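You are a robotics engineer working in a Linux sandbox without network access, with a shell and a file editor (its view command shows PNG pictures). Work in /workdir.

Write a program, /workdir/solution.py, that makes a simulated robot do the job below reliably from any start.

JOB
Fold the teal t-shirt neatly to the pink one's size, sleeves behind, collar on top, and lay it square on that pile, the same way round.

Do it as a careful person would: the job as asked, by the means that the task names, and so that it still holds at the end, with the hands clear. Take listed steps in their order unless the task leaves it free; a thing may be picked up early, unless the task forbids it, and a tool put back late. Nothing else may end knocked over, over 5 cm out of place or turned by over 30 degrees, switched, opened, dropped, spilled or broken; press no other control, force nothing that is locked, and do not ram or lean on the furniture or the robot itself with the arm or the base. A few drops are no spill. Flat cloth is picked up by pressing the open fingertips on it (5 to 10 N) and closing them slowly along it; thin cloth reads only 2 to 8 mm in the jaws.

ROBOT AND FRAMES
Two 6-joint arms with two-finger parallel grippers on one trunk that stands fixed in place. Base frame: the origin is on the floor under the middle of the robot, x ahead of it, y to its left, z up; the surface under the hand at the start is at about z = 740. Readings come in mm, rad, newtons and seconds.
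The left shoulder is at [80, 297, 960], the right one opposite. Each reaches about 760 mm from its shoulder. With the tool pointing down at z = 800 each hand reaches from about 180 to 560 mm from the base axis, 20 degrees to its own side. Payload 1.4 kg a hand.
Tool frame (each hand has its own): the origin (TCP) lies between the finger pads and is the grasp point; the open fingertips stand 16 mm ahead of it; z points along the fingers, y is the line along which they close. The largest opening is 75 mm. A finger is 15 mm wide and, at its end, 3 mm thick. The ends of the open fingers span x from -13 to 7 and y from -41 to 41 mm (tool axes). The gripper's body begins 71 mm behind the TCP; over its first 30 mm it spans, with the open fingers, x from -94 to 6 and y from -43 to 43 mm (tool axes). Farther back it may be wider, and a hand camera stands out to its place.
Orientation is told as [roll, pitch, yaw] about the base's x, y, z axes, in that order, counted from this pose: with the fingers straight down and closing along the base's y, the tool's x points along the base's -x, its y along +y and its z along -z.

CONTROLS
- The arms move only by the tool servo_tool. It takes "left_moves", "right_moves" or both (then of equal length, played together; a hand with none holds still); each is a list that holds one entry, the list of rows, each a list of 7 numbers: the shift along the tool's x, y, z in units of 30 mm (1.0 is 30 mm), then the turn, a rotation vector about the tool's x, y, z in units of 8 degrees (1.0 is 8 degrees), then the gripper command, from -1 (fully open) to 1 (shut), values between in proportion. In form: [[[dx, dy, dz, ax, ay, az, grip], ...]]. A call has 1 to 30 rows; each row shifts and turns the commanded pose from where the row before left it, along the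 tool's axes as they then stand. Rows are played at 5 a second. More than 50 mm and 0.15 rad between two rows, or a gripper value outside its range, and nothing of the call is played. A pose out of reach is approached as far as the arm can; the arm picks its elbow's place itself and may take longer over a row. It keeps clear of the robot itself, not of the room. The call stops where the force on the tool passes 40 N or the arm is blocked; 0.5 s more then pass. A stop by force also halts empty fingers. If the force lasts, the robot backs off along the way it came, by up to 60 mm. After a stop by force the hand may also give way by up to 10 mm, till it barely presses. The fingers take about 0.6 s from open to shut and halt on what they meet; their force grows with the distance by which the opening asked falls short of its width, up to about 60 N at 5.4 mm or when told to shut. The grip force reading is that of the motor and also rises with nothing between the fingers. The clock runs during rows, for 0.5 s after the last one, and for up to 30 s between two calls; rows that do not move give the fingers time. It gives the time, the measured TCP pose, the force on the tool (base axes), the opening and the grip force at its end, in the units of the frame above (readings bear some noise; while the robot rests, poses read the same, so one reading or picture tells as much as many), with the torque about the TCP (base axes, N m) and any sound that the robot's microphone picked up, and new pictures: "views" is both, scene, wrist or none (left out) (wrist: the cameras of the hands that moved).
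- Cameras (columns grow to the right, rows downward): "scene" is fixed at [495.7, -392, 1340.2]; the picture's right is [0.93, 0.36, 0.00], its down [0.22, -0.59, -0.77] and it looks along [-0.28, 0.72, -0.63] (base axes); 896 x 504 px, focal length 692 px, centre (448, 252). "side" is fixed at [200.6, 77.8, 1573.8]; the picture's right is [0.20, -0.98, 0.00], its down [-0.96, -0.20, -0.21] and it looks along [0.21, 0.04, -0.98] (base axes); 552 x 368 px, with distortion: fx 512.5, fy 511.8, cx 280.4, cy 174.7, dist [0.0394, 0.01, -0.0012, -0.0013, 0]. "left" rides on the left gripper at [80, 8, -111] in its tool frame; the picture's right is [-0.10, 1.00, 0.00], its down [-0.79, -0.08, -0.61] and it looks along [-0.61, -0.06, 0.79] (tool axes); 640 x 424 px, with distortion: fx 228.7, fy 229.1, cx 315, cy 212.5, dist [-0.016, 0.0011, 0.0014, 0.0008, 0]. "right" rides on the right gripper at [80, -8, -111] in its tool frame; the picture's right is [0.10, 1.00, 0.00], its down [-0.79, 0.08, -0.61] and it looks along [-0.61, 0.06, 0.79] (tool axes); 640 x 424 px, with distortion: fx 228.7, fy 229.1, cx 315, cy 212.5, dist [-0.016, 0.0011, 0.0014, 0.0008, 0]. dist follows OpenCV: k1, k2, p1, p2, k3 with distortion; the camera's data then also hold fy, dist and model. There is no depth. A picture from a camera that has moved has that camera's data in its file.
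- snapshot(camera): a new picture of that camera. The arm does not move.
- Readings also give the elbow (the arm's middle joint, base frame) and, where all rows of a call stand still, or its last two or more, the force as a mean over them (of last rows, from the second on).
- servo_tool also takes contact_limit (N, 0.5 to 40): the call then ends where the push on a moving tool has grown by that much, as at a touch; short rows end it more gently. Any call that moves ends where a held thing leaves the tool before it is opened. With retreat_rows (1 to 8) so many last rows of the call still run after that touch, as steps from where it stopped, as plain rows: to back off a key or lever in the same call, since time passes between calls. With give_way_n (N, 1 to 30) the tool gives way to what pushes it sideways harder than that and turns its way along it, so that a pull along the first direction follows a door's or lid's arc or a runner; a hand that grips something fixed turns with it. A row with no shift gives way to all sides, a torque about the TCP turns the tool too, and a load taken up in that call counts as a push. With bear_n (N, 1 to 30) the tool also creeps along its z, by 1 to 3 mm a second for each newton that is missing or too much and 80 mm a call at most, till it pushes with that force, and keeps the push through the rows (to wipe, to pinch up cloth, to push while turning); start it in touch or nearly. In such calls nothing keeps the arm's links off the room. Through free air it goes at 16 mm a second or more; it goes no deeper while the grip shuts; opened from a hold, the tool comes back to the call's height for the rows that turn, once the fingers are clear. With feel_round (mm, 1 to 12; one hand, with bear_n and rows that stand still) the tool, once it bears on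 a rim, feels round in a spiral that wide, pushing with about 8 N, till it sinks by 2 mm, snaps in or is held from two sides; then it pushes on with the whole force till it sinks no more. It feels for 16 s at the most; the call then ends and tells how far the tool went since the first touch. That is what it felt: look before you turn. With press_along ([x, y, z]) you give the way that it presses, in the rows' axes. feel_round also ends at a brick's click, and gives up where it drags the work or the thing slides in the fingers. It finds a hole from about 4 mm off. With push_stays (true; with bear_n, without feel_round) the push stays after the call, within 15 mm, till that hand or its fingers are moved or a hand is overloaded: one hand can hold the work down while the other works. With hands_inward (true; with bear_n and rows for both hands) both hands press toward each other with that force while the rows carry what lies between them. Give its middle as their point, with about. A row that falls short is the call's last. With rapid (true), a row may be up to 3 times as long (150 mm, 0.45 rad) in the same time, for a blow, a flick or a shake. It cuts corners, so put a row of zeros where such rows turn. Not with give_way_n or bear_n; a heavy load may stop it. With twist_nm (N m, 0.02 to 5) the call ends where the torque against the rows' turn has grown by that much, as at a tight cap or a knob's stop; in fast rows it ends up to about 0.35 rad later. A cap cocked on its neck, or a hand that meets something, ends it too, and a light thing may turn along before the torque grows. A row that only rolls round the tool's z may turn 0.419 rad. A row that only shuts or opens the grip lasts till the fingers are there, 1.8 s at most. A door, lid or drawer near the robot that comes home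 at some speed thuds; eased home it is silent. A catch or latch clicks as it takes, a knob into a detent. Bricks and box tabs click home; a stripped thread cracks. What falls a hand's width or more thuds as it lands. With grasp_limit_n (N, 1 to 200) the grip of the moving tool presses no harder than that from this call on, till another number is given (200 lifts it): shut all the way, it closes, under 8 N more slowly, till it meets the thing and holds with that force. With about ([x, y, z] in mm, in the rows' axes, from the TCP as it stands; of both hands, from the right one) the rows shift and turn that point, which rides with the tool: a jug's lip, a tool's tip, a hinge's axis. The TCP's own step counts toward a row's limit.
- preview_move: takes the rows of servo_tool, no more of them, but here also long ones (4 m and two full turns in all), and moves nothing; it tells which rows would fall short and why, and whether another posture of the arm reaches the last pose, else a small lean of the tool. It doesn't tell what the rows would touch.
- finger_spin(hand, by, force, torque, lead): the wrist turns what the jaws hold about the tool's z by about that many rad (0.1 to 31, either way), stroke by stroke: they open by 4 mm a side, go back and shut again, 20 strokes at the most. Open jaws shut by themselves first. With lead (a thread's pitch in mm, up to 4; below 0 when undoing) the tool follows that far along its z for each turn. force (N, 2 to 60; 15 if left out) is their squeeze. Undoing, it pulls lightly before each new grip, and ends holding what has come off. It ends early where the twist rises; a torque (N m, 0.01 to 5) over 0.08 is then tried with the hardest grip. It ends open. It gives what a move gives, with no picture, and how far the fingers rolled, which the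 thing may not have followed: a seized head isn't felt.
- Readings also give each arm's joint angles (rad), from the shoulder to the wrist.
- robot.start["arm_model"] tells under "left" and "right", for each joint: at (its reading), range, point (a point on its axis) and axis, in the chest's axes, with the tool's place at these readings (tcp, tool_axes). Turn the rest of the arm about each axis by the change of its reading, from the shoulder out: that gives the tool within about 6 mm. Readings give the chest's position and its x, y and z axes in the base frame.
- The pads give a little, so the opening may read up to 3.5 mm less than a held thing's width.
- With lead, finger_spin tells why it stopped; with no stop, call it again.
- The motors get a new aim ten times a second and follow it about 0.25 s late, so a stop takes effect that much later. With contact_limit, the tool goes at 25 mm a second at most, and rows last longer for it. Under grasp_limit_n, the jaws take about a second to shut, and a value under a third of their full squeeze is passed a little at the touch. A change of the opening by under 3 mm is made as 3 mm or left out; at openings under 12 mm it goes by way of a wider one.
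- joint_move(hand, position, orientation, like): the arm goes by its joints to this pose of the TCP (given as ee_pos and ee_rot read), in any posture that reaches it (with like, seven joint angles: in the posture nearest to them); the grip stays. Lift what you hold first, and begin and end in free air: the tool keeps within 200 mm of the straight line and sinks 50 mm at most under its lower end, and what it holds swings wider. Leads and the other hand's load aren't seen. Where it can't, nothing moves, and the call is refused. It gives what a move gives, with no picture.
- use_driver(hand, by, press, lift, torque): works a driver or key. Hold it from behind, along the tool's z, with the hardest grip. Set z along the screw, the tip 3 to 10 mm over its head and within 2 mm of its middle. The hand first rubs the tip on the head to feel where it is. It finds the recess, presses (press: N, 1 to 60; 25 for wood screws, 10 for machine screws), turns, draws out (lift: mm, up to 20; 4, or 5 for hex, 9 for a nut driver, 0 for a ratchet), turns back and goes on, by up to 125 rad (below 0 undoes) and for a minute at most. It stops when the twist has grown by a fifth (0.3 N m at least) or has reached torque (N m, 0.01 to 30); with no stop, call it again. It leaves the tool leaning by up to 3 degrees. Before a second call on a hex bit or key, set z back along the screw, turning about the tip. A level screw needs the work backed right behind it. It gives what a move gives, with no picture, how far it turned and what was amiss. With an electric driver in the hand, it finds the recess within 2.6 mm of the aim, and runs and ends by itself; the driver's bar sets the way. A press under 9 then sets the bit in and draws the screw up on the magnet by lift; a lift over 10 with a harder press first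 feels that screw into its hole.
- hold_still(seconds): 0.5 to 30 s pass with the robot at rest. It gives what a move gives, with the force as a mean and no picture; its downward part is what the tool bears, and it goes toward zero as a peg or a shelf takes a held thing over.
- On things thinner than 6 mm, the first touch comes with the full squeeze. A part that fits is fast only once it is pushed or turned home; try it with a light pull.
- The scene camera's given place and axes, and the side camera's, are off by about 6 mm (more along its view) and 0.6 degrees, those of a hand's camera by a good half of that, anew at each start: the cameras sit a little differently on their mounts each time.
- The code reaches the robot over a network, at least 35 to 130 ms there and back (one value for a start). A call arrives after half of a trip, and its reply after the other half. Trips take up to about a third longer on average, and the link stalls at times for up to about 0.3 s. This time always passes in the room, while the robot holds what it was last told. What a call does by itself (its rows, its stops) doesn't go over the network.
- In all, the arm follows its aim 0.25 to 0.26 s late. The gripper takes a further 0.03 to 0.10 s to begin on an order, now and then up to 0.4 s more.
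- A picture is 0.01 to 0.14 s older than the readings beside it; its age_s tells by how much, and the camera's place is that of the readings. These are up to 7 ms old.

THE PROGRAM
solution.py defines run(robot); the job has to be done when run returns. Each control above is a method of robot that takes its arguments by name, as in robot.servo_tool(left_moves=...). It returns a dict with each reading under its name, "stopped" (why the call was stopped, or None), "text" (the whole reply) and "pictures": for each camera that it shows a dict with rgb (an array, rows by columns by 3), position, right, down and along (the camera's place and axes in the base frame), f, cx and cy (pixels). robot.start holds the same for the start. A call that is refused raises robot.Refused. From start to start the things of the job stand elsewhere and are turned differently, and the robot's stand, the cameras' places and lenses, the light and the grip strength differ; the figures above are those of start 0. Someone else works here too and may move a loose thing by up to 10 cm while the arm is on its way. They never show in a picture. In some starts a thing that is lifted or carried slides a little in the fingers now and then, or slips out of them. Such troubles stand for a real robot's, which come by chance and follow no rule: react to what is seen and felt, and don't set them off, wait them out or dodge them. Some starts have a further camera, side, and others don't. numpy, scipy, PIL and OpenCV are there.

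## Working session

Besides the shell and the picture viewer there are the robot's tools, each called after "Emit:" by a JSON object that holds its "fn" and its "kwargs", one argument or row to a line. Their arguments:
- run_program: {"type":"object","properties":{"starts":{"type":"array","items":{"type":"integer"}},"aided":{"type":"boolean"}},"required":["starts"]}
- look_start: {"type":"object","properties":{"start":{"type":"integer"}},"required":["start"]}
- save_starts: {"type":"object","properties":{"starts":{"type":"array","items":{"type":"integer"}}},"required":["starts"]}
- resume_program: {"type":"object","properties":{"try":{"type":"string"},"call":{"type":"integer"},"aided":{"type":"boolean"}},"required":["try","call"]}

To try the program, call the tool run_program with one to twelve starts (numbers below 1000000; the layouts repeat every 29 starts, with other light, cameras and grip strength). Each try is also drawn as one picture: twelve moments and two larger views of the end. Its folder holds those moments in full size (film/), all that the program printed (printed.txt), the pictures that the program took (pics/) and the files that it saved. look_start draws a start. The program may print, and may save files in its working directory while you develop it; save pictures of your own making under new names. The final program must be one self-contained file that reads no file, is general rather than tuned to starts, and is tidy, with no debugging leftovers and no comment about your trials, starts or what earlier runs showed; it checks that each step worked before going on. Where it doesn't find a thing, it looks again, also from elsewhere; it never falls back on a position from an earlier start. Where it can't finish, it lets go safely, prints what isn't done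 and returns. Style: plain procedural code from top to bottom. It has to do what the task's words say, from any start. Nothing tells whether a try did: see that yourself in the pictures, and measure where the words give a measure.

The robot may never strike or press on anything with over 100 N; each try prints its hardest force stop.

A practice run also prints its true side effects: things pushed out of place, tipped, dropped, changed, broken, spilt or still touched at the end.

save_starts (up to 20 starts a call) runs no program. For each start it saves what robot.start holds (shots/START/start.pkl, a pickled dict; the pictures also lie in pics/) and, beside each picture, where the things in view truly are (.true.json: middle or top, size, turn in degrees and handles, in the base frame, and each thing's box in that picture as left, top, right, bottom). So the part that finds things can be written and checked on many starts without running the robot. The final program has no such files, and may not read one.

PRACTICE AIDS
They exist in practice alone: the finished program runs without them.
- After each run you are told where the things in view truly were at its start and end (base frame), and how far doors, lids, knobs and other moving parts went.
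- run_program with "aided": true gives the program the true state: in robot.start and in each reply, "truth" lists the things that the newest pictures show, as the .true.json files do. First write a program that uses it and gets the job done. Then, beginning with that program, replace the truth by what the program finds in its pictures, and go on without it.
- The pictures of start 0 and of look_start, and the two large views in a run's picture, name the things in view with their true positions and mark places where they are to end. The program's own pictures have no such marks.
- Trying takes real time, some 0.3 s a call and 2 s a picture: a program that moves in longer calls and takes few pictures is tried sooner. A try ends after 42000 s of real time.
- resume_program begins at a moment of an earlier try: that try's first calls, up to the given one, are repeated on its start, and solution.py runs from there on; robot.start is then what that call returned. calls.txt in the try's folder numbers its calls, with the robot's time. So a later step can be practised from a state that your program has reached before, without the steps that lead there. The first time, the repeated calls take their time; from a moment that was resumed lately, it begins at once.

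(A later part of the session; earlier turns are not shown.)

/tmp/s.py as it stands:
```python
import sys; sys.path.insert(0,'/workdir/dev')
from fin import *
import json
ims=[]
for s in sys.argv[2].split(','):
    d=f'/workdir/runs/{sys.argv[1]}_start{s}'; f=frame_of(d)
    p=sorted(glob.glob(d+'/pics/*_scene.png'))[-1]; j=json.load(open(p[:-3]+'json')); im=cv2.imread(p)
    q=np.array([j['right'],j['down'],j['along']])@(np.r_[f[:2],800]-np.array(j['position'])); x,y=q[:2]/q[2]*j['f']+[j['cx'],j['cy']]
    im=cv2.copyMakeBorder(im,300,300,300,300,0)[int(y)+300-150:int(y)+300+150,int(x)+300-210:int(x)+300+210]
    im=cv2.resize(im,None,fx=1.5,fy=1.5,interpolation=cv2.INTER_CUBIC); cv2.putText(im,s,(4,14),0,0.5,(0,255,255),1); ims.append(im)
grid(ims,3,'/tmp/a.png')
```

View /tmp/a.png

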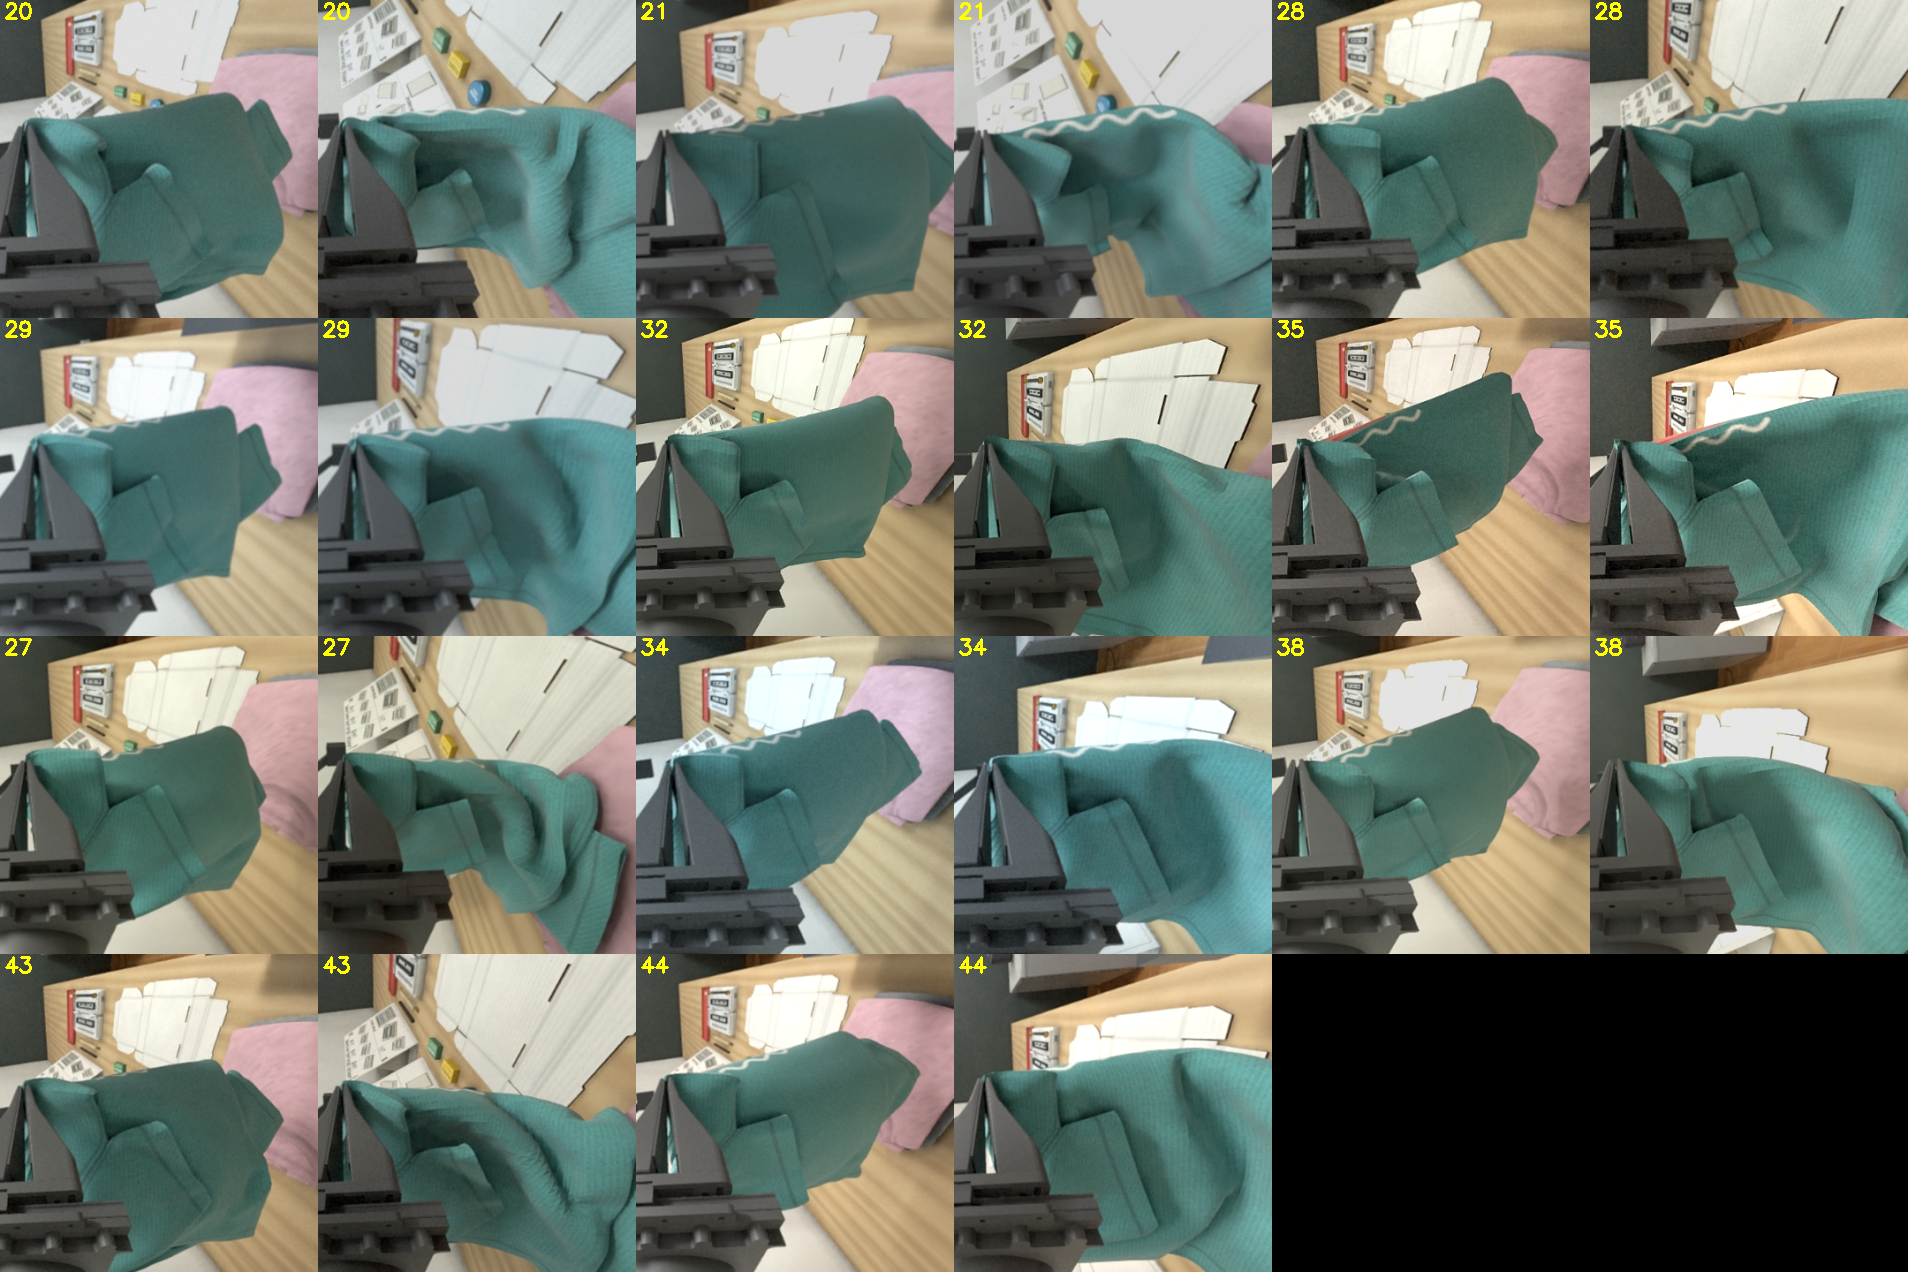

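```bash
cd /workdir; sed -i 's/copyMakeBorder(im,300,300,300,300,0)/copyMakeBorder(im,300,900,300,900,0)/' /tmp/s.py; python3 /tmp/s.py 020 27,34,38,44,43,28,35,21,29; grep -h widest runs/020_*/log.txt | awk 'NR%2==0' | tr '\n' ' '
```

```text
  = widest_swing (72, 10)    = widest_swing (78, 8)    = widest_swing (80, 10)    = widest_swing (110, -2)    = widest_swing (110, -2)    = widest_swing (110, -8)    = widest_swing (110, -4)    = widest_swing (110, -8)    = widest_swing (110, -6)    = widest_swing (110, -4)    = widest_swing (110, -12)    = widest_swing (110, -12)  
```

View /tmp/a.png

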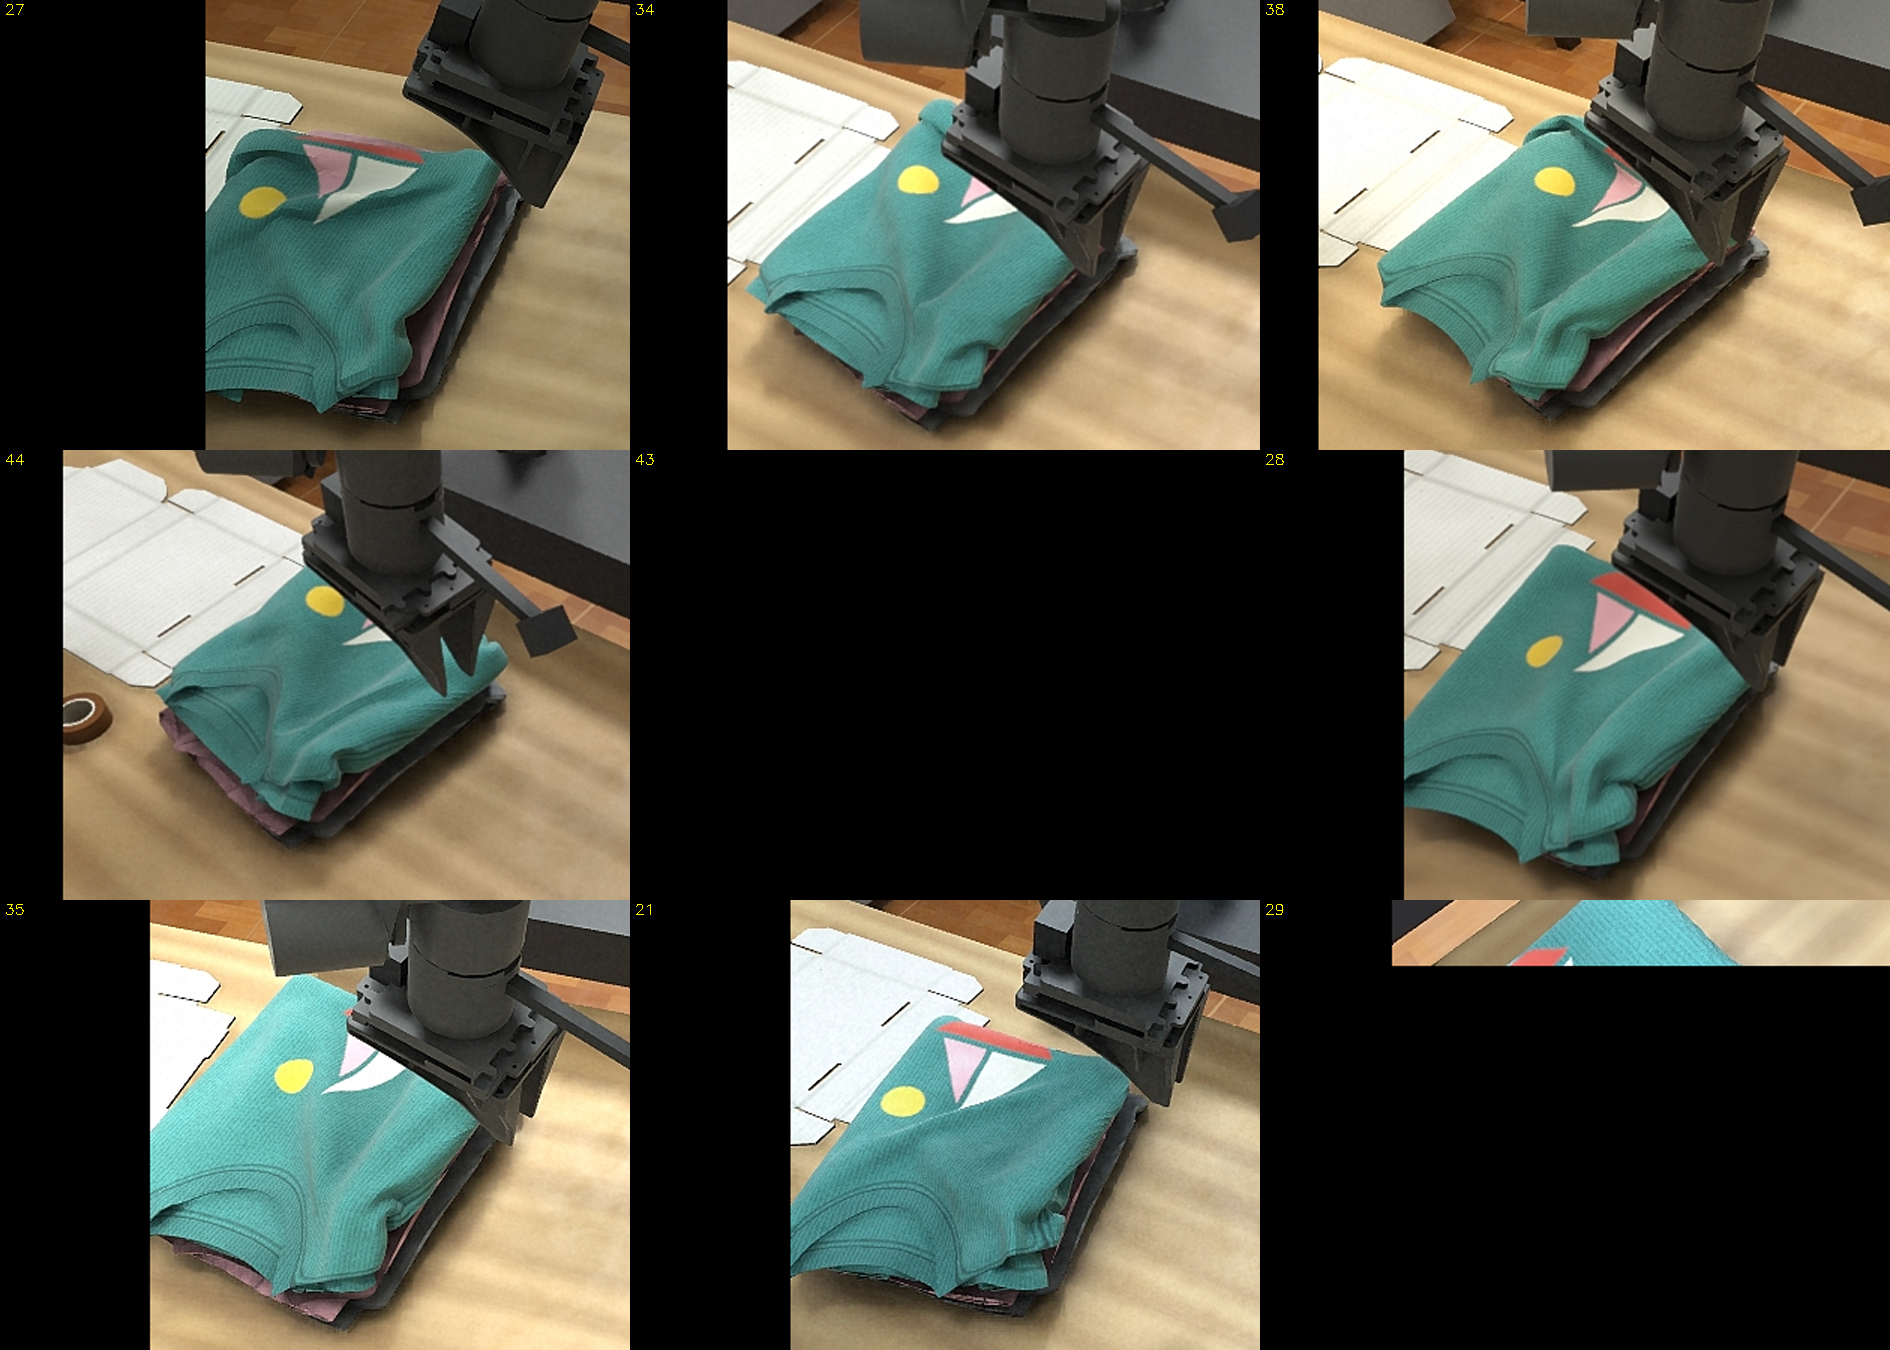

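```bash
cd /workdir; cat dev/x_multi.py dev/mkm.sh dev/multi.py; cat dev/dry3.py; cat dev/coll.py
```

```text
# ---- repeated lays (dev only)
def keys_for(frame, along, fold, S=66, az=None, way=None, up=0, lead=0, speed=110):
    def far_turn(v):
        x, y = place(frame, (along[LEFT], v)) - MOUNT[LEFT][:2]
        if az is not None: return (-8, frame[2] + az + 8, 90)
        inward = min(np.degrees(np.arccos(min(1 - (REACH - np.hypot(x, y)) / 300, 1))), 30)
        return (-inward / 2, np.degrees(np.arctan2(y, x)) + 90 - inward / 2, 90)
    def ok(v):
        if az is None: return np.linalg.norm(place(frame, (along[LEFT], v)) - MOUNT[LEFT][:2]) <= REACH
        tip, axes = as_read(RIG[0], LEFT, aim_at(place(frame, (along[LEFT], v)), PILE_TOP + 200, *far_turn(v)))
        return room(LEFT, tip, axes[None])[0] > 0.03
    while not ok(-S): S -= 2
    T = dict(high={LEFT: (-8, 0, 82), RIGHT: (frame[2] + 25, 52, -15)}, far={LEFT: far_turn(-S), RIGHT: (frame[2] + 18, 56, -4)},
             mid={LEFT: (frame[2] - 8, 0, 80), RIGHT: (frame[2] + 25, 38, -18)},
             back={LEFT: (frame[2] - 8, 0, 62), RIGHT: (frame[2] + 25, 22, -20)}, low={LEFT: (frame[2] - 8, -5, 40), RIGHT: (frame[2] + 25, 12, -10)})
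    log('    S', S, 'az %.0f' % (sum(far_turn(-S)[:2]) - frame[2]))
    keys = [{h: aim_at(place(frame, (along[h] + (k[3] if len(k) > 3 else 0), k[0])), PILE_TOP + k[1] + (up if h == LEFT and k[2] in ('high', 'far') else 0) * 1 - (up if h == RIGHT and k[2] in ('high', 'far') else 0), *T[k[2]][h]) for h in HANDS} for k in way(S)]
    end = [{h: aim_at(place(frame, (along[h], fold - SHORT[h] - dv)), PILE_TOP + z, *T['low'][h]) for h in HANDS} for dv, z in ((15, 35), (0, 18))]
    return keys + end, max(i for i, k in enumerate(way(S)) if k[2] == 'far') + 1, T, speed
H0 = [(93, 400, 'high'), (93, 388, 'high'), (85, 365, 'high')]
def slant(S, chord=258): return np.sqrt(chord ** 2 - (S - 25) ** 2)
BIG = lambda S: H0 + [(-20, 287, 'high'), (-S, slant(S), 'far'), (-S, 200, 'far'), (18, 93, 'back')]
WAYS = dict(
    A=dict(way=lambda S: H0 + [(-25, 292, 'high'), (-S, 299 - S, 'far'), (-S, 196, 'far'), (18, 93, 'back')]),
    B=dict(S=115, way=BIG),
    C=dict(S=115, way=lambda S: H0 + [(-20, 287, 'high'), (-S, slant(S), 'far'), (-S, 215, 'far'), (-45, 190, 'mid'), (20, 140, 'back'), (62, 80, 'back')]),
    D=dict(S=115, way=lambda S: [(150, 400, 'high'), (150, 370, 'high'), (60, slant(S, 250) + 15, 'high'), (10, slant(S, 250), 'high'), (-S, slant(S, 250), 'far'), (-S, 200, 'far'), (18, 93, 'back')]),
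    E=dict(S=80, az=-12, way=lambda S: [(113, 400, 'high'), (113, 388, 'high'), (105, 365, 'high'), (5, 280, 'high'), (-S, slant(S + 25), 'far'), (-S, 196, 'far'), (18, 93, 'back')]),
    F=dict(S=115, way=lambda S: [k + (10,) for k in H0] + [(-20, 287, 'high', 10), (-S, slant(S), 'far', -8), (-S, 200, 'far', -15), (18, 93, 'back', -8)]),
    G=dict(S=115, way=BIG, speed=230),
    H=dict(S=115, way=lambda S: H0 + [(-20, 287, 'high'), (-S, slant(S), 'far'), (-S, 165, 'far'), (0, 85, 'back')]),
    L=dict(S=115, way=BIG, up=8),
    M=dict(S=115, way=BIG, up=-8))
ORDER = 'BACDEFGHLM'
def lay_on_pile(rig, spans, pile, fold):
    frame = pile['frame']
    along = {h: -pile['length'] / 2 + AHEAD + spans[h] - SIDE[h] * STRETCH / 2 for h in HANDS}
    start, end = dict(rig['aim']), lay_keys(frame, along, fold)[0]
    def between(way, turned, z):
        return {h: np.r_[start[h][:2] + way * (end[h] - start[h])[:2], z, start[h][3:] + turned * (end[h] - start[h])[3:]] for h in HANDS}
    glide(rig, [between(0.05, 0.3, TABLE + 170), between(0.2, 0.8, TABLE + 350), between(0.45, 0.8, PILE_TOP + 400)], 125)
    def shoot(name):
        for cam in rig['cast']:
            if cam != RIGHT and not os.environ.get('DRY'):
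                r = rig['robot'].snapshot(camera=cam); p = r['pictures'][cam]
                cv2.imwrite('m_%s_%s.png' % (name, cam), p['rgb'][..., ::-1]); pickle.dump({k: v for k, v in p.items() if k != 'rgb'}, open('m_%s_%s.pkl' % (name, cam), 'wb'))
                if cam == LEFT: true_teal(r)
    for i, name in enumerate(ORDER):
        log('  LAY', name)
        keys, cut, T, speed = keys_for(frame, along, fold, **WAYS[name])
        glide(rig, keys[:1], 160); shoot('%d%s_hang' % (i, name))
        glide(rig, keys[1:cut], speed, watch=False); shoot('%d%s_swing' % (i, name))
        glide(rig, keys[cut:], speed, watch=False); shoot('%d%s_end' % (i, name))
        if i < len(ORDER) - 1:
            glide(rig, [{h: aim_at(place(frame, (along[h], v)), PILE_TOP + z, *T[t][h]) for h in HANDS} for v, z, t in ((70, 90, 'back'), (20, 230, 'high'), (70, 400, 'high'))], 200)
    let_go(rig, HANDS, 22 * heading(frame[2] + 90))
SHOW = ()
cd /workdir; cat src/a_head.py src/b_kin.py src/c_move.py src/d_see.py src/e_job.py dev/x_dev.py dev/x_multi.py dev/var.py > solution.py
import sys; sys.path.insert(0,'/workdir/dev')
from fin import *
def mload(p):
    c=pickle.load(open(p[:-4]+'.pkl','rb')); c={k:(np.array(v) if isinstance(v,list) else v) for k,v in c.items()}; c['rgb']=cv2.imread(p)[...,::-1]; return c
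def crop(p,f,size=190,box=(-170,60,-160,70),z=800):
    c=mload(p); a=np.radians(f[2]); U,V=np.meshgrid(np.linspace(box[1],box[0],size),np.linspace(box[3],box[2],size),indexing='ij')
    X=f[0]+U*np.cos(a)-V*np.sin(a); Y=f[1]+U*np.sin(a)+V*np.cos(a)
    uv=project(c,np.stack([X,Y,np.full_like(X,z)],-1)).astype(np.float32)
    im=np.ascontiguousarray(cv2.remap(np.ascontiguousarray(c['rgb']),uv[...,0],uv[...,1],cv2.INTER_CUBIC)[:,:,::-1]); return im
if __name__=='__main__':
    names=sys.argv[3]; rows=[]; what=sys.argv[4]
    for s in sys.argv[2].split(','):
        d=f'/workdir/runs/{sys.argv[1]}_start{s}'; f=frame_of(d); row=[]
        for n in names:
            cam='side' if s in ('9','26','8') else 'scene'
            if what=='end':
                p=glob.glob(f'{d}/m_?{n}_end_{cam}.png')[0]; im=crop(p,f)
            else:
                p=glob.glob(f'{d}/m_?{n}_{what}_left.png')[0]; im=cv2.resize(cv2.imread(p)[40:400,280:640],(190,190),interpolation=cv2.INTER_AREA)
            g=im[...,1][(im[...,2].astype(int)*1.4<im[...,1])]; im=(im*(150/max(np.percentile(g,80),1) if len(g)>100 else 1)).clip(0,255).astype(np.uint8)
            cv2.putText(im,s+' '+p.split('m_')[-1][:2],(3,13),0,0.45,(0,255,255),1); row.append(im)
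        rows.append(np.hstack(row))
    cv2.imwrite('/tmp/a.png',np.vstack(rows))
"""Dry run with drawn pictures: code paths, row limits, reach, rough clearance."""
import sys, os, pickle, json, traceback, numpy as np, cv2
from scipy.spatial.transform import Rotation as Rot
os.environ['DRY']=sys.argv[1]
ns={}; exec(open('/workdir/solution.py').read(), ns)
k={}
for f in ('base','kin','clear'): exec(open(f'/workdir/dev/{f}.py').read(),k)
place,SHIRT=ns['place'],ns['SHIRT']
def col(t,g): return tuple(float(x) for x in ((g+6)*np.exp([t[0],0,t[1]])-6))
def rect(a,b): return np.array([(-a,-b),(a,-b),(a,b),(-a,b)],float)
PRINT=[np.array([(268,-38),(268,54),(360,0)],float),np.array([(346+14*np.cos(a),-42+14*np.sin(a)) for a in np.arange(0,6.3,.3)])]
class Fake:
    class Refused(Exception): pass
    def __init__(s,n):
        s.start=pickle.load(open(f'/workdir/shots/{n}/start.pkl','rb')); T={t['name']:t for t in json.load(open(f'/workdir/shots/{n}/pics/000_scene.true.json'))['things']+json.load(open(f'/workdir/shots/{n}/pics/000_right.true.json'))['things']}
        t=T['teal t-shirt']; oc=np.array(t['own_corners'])[:,:2]; o=(oc[0]+oc[1])/2; u=np.array(t['neck'][:2])-o
        s.chest=np.r_[o,np.degrees(np.arctan2(u[1],u[0]))]; s.teal=(place(s.chest,SHIRT),742); p=T['folded pink t-shirt']; s.pile=np.r_[p['centre'][:2],(p['yaw']+90+90)%180-90]
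        s.wall=s.teal[0][:,1].max()+10; s.r=dict(s.start); s.r['text']=''; s.mount={}; s.worst={}
        for h in ('left','right'):
            c=s.start['pictures'][h]; p,R=k['pose'](s.start,h); s.mount[h]=(R.T@(np.array(c['position'])-p),np.array([c['right'],c['down'],c['along']])@R)
        s.start['pictures']={c:s.draw(c) for c in s.start['pictures']}
    def draw(s,camera):
        c=dict(s.start['pictures'][camera]); c['dist']=[0]*5
        if camera in s.mount:
            p,R=k['pose'](s.r,camera); c['position']=p+R@s.mount[camera][0]; c['right'],c['down'],c['along']=s.mount[camera][1]@R.T
        A=np.array([c['right'],c['down'],c['along']]); H,W=c['rgb'].shape[:2]; im=np.zeros((H,W,3),np.uint8); im[:]=col((.18,-.3),140)
        yy,xx=np.mgrid[:H,:W]; rays=np.dstack([(xx-c['cx'])/c['f'],(yy-c['cy'])/c.get('fy',c['f']),np.ones((H,W))])@A
        for (poly,z),t in sorted((((place(s.pile,rect(122,107.5)),771),(.25,.06)),(s.teal,(-.57,-.02)),*[((place(s.chest,q),s.teal[1]+1),(0,0)) for q in PRINT]),key=lambda a:a[0][1]):
            P=np.array(c['position'])+rays*((z-c['position'][2])/np.minimum(rays[...,2:],-1e-3)); m=np.zeros((1600,2000),np.uint8); cv2.fillPoly(m,[((poly+[0,1000])[:,::-1]).round().astype(np.int32)],1)
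            im[m[np.clip(P[...,0].round(),0,1599).astype(int),np.clip(P[...,1].round()+1000,0,1999).astype(int)]>0]=col(t,130)
        c['rgb']=im; return c
    def snapshot(s,camera):
        return dict(s.r,pictures={camera:s.draw(camera)})
    def preview_move(s,**kw): return dict(text='')
    def hold_still(s,**kw): return s.r
    def servo_tool(s,**kw):
        r=dict(s.r); st=ns['stage'](); P={}; json.dumps(kw); n=len((kw.get('left_moves') or kw.get('right_moves'))[0]); assert 0<n<=30
        for h in('left','right'):
            p,R=k['pose'](r,h); P[h]=[(p,R)]*n
            if h+'_moves' not in kw: continue
            rows=np.array(kw[h+'_moves'][0]); assert len(rows)==n; P[h]=[]
            for row in rows:
                assert np.linalg.norm(row[:3])*30<=50 and np.linalg.norm(row[3:6])*np.radians(8)<=0.15, (st,row)
                p=p+R@row[:3]*30; R=R@Rot.from_rotvec(row[3:6]*np.radians(8)).as_matrix(); P[h].append((p,R))
            if 'bear_n' in kw: p[2]=742-16*R[2,2]
            r[h+'_ee_pos']=p.tolist(); r[h+'_ee_rot']=Rot.from_matrix(R@k['R0']).as_euler('xyz').tolist(); r[h+'_grip_width']=max(5,(1-row[6])*37.5)
        hands=[h for h in P if h+'_moves' in kw]
        g=[k['arm_gap'](a,b) for a,b in zip(P['left'],P['right'])]; m={h[0]:round(float(min(k['margin'](h,*x) for x in P[h])),2) for h in hands}; b={h[0]:round(min(k['body_gap'](h,*x) for x in P[h])) for h in hands}
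        w=max(k['wall_y']('left',*x) for x in P['left']); lean={h[0]:round(np.degrees(np.arccos(np.clip(-P[h][-1][1][2,2],-1,1)))) for h in hands}
        bad=min(g)<25 or min(m.values())<-0.01 or min(b.values())<0 or w>max(s.wall,405)
        if bad or len(sys.argv)>2: print(sys.argv[1],'%-28s rows %d gap %.0f@%d'%(st,n,min(g),np.argmin(g)),'margin',m,'body',b,'wall %.0f'%w,'lean',lean,'<<<' if bad else '')
        fr=sys._getframe()
        loc={}
        while fr: loc.setdefault(fr.f_code.co_name,fr.f_locals); fr=fr.f_back
        if st.startswith('halve'): s.chest=ns['moved'](loc['halve']['crease'],-260,0); s.teal=(place(loc['halve']['crease'],np.array([(0,182)]+[(u-260,v) for u,v in SHIRT if u>260]+[(0,-182)])),744)
        if st=='take_side' and hands==['left']: s.teal=(s.teal[0]+[-8,20],744)
        if st.startswith('lay_on_pile/let_go'): s.chest=ns['moved'](s.pile,-122-260,0); s.teal=(place(s.pile,rect(122,107)),792)
        r['clock']+=n*0.2+0.6; r['pictures']={}; s.r=r; return r
f=Fake(int(sys.argv[1])%29); ns['run'](f); print(sys.argv[1],'time %.0f'%f.r['clock'])
import pickle, re, numpy as np
exec(open('/workdir/dev/base.py').read()); exec(open('/workdir/dev/kin.py').read())
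D=[]
for s in (0,19,21,26): D+=pickle.load(open(f'/workdir/runs/007_start{s}/probe.pkl','rb'))
def skeleton(h,p,R):
    q=ik(h,p,R)
    if q is None: return None
    e=np.array([np.cos(q[0]),np.sin(q[0]),0]); up=np.array([0,0,1.]); d=lambda a: e*np.sin(a)+up*np.cos(a)
    S=np.array([60,300*SIDE[h],960.])+20*e; E=S+264*d(q[1]); W=E+252.3*d(q[1]+q[2]-0.24); pitch=q[1]+q[2]+q[3]
    V=W+74*d(pitch); b=d(pitch-np.pi/2)
    return dict(S=S,E=E,E2=E+60*d(q[1]+q[2]-np.pi/2),W=W,V=V,b=b,p=p,R=R)
if __name__=='__main__':
    n=0
    for h0,k,t in D:
        if 'other arm' in t and len(k)==2 and n<6: n+=1; print(t[:600]); print({h:(v[0].round(),) for h,v in k.items()})
    n=0
    for h0,k,t in D:
        if 'body' in t and len(k)==1 and n<3: n+=1; print(t[:600]); print({h:(v[0].round(),) for h,v in k.items()})
```

```bash
cd /workdir; python3 dev/multi.py 019 21,27,28,34,35,38,9,26 BACDEFGHLM end; cat dev/clear.py; grep -n "lay_on" runs/020_start45/log.txt | tail -8; grep '!!' runs/020_start45/log.txt
```

```text
# rough clearance model fitted to preview_move replies (dev only)
def _frames(h,p,R):
    q=ik(h,p,R)
    if q is None: return None,None
    e=np.array([np.cos(q[0]),np.sin(q[0]),0]); up=np.array([0,0,1.]); d=lambda a: e*np.sin(a)+up*np.cos(a)
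    S=np.array([60,300*SIDE[h],960.])+20*e; E=S+264*d(q[1]); W=E+252.3*d(q[1]+q[2]-0.24); pitch=q[1]+q[2]+q[3]
    V=W+74*d(pitch); b=d(pitch-np.pi/2); E2=E+60*d(q[1]+q[2]-np.pi/2)
    lin=lambda a,b,n:[a+(b-a)*t for t in np.linspace(0,1,n)]
    T=lambda x,y,z:p+R@np.array([x,y*SIDE[h],z])
    g=[lin(S,E,6),lin(E2,W,7),lin(W,V,3),[V+b*40],[V+b*65],lin(T(-44,0,-166),T(-44,0,-110),3),
       [T(-75,20,-85),T(-75,-20,-85)],[T(-10,25,-85),T(-10,-25,-85)],[T(80,8,-111)],[T(20,8,-115),T(50,8,-113)],[T(0,0,0),T(-10,0,-30)],[T(-40,0,-60)]]
    return np.array([x for a in g for x in a]),np.array([i for i,a in enumerate(g) for x in a])
_RA=np.array([48.9,52.1,36,35,34.1,32,18,20.5,10,15.8,8,14.8]); _RP=np.array([45,40,40,35,30,40,30.7,22.4,6,6.9,30,22.4])
def arm_gap(l,r):
    a,G=_frames('left',*l); b,_=_frames('right',*r)
    if a is None or b is None: return -99
    return (np.linalg.norm(a[:,None]-b[None],axis=2)-_RA[G][:,None]-_RA[G][None]).min()
def body_gap(h,p,R):
    P,G=_frames(h,p,R)
    if P is None: return -99
    d=np.stack([P[:,0]-181.4,P[:,2]-865],-1); box=np.linalg.norm(np.maximum(d,0),axis=-1)+np.minimum(d.max(-1),0)-_RP[G]
    mount=np.where(P[:,2]<1000,np.hypot(P[:,0]-60,np.abs(P[:,1])-300)-70-_RP[G],99)
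    return min(box[G>1].min(),mount[G>1].min())
def wall_y(h,p,R):
    P,G=_frames(h,p,R)
    return 999 if P is None else (P[:,1]+np.maximum(_RA,22)[G])[G>0].max()
94:    match lay_on_pile/follow_pile frame [ 215.9 -351.3    8.7] moved [-20.5 -93.7   5.8] lean [ 0.  0. -0.] met 0.28 245
95:    match lay_on_pile/follow_pile frame [ 313.4 -336.2    1.9] moved [-66.3 -15.8  -1. ] lean [ 0.2  0.  -0.5] met 0.96 245
96:    match lay_on_pile/follow_pile frame [ 313.4 -336.5    1.9] moved [-69.9  53.8  -1. ] lean [ 0.1  0.  -0.4] met 0.95 245
97:    match lay_on_pile/follow_pile frame [ 313.3 -336.4    1.1] moved [-62.9 -86.   -1.8] lean [ 0.2  0.  -0.5] met 0.94 245
100: 78 lay_on_pile                t=137.4 l [ 195.1 -236.6 1183.2] [-84.  -5. -10.] F [-1.  4. -2.] w 2.2 59.8 
101: 78 lay_on_pile                t=137.4 r [ 392.5 -227.1 1179. ] [ 23. -47.   8.] F [0. 1. 2.] w 4.8 59.8 
103: 79 lay_on_pile                t=141.1 l [ 213.7 -442.7 1005.7] [-92.  -5.  -9.] F [-1.  0. -1.] w 2.2 60.2 stopped in row 15 (left hand): the arm was blocked (arm near the other arm); the commanded pose is now the measured one
104: 79 lay_on_pile                t=141.1 r [ 402.7 -422.3 1004.4] [ 11. -52.  10.] F [-1.  0. -2.] w 4.8 60.2 stopped in row 15 (left hand): the arm was blocked (arm near the other arm); the commanded pose is now the measured one
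   !! left hand out of reach, approached as far as the arm can: row 7 (row 7: the arm would meet the robot's body; short by 0.0 mm and 0.0 rad)
```

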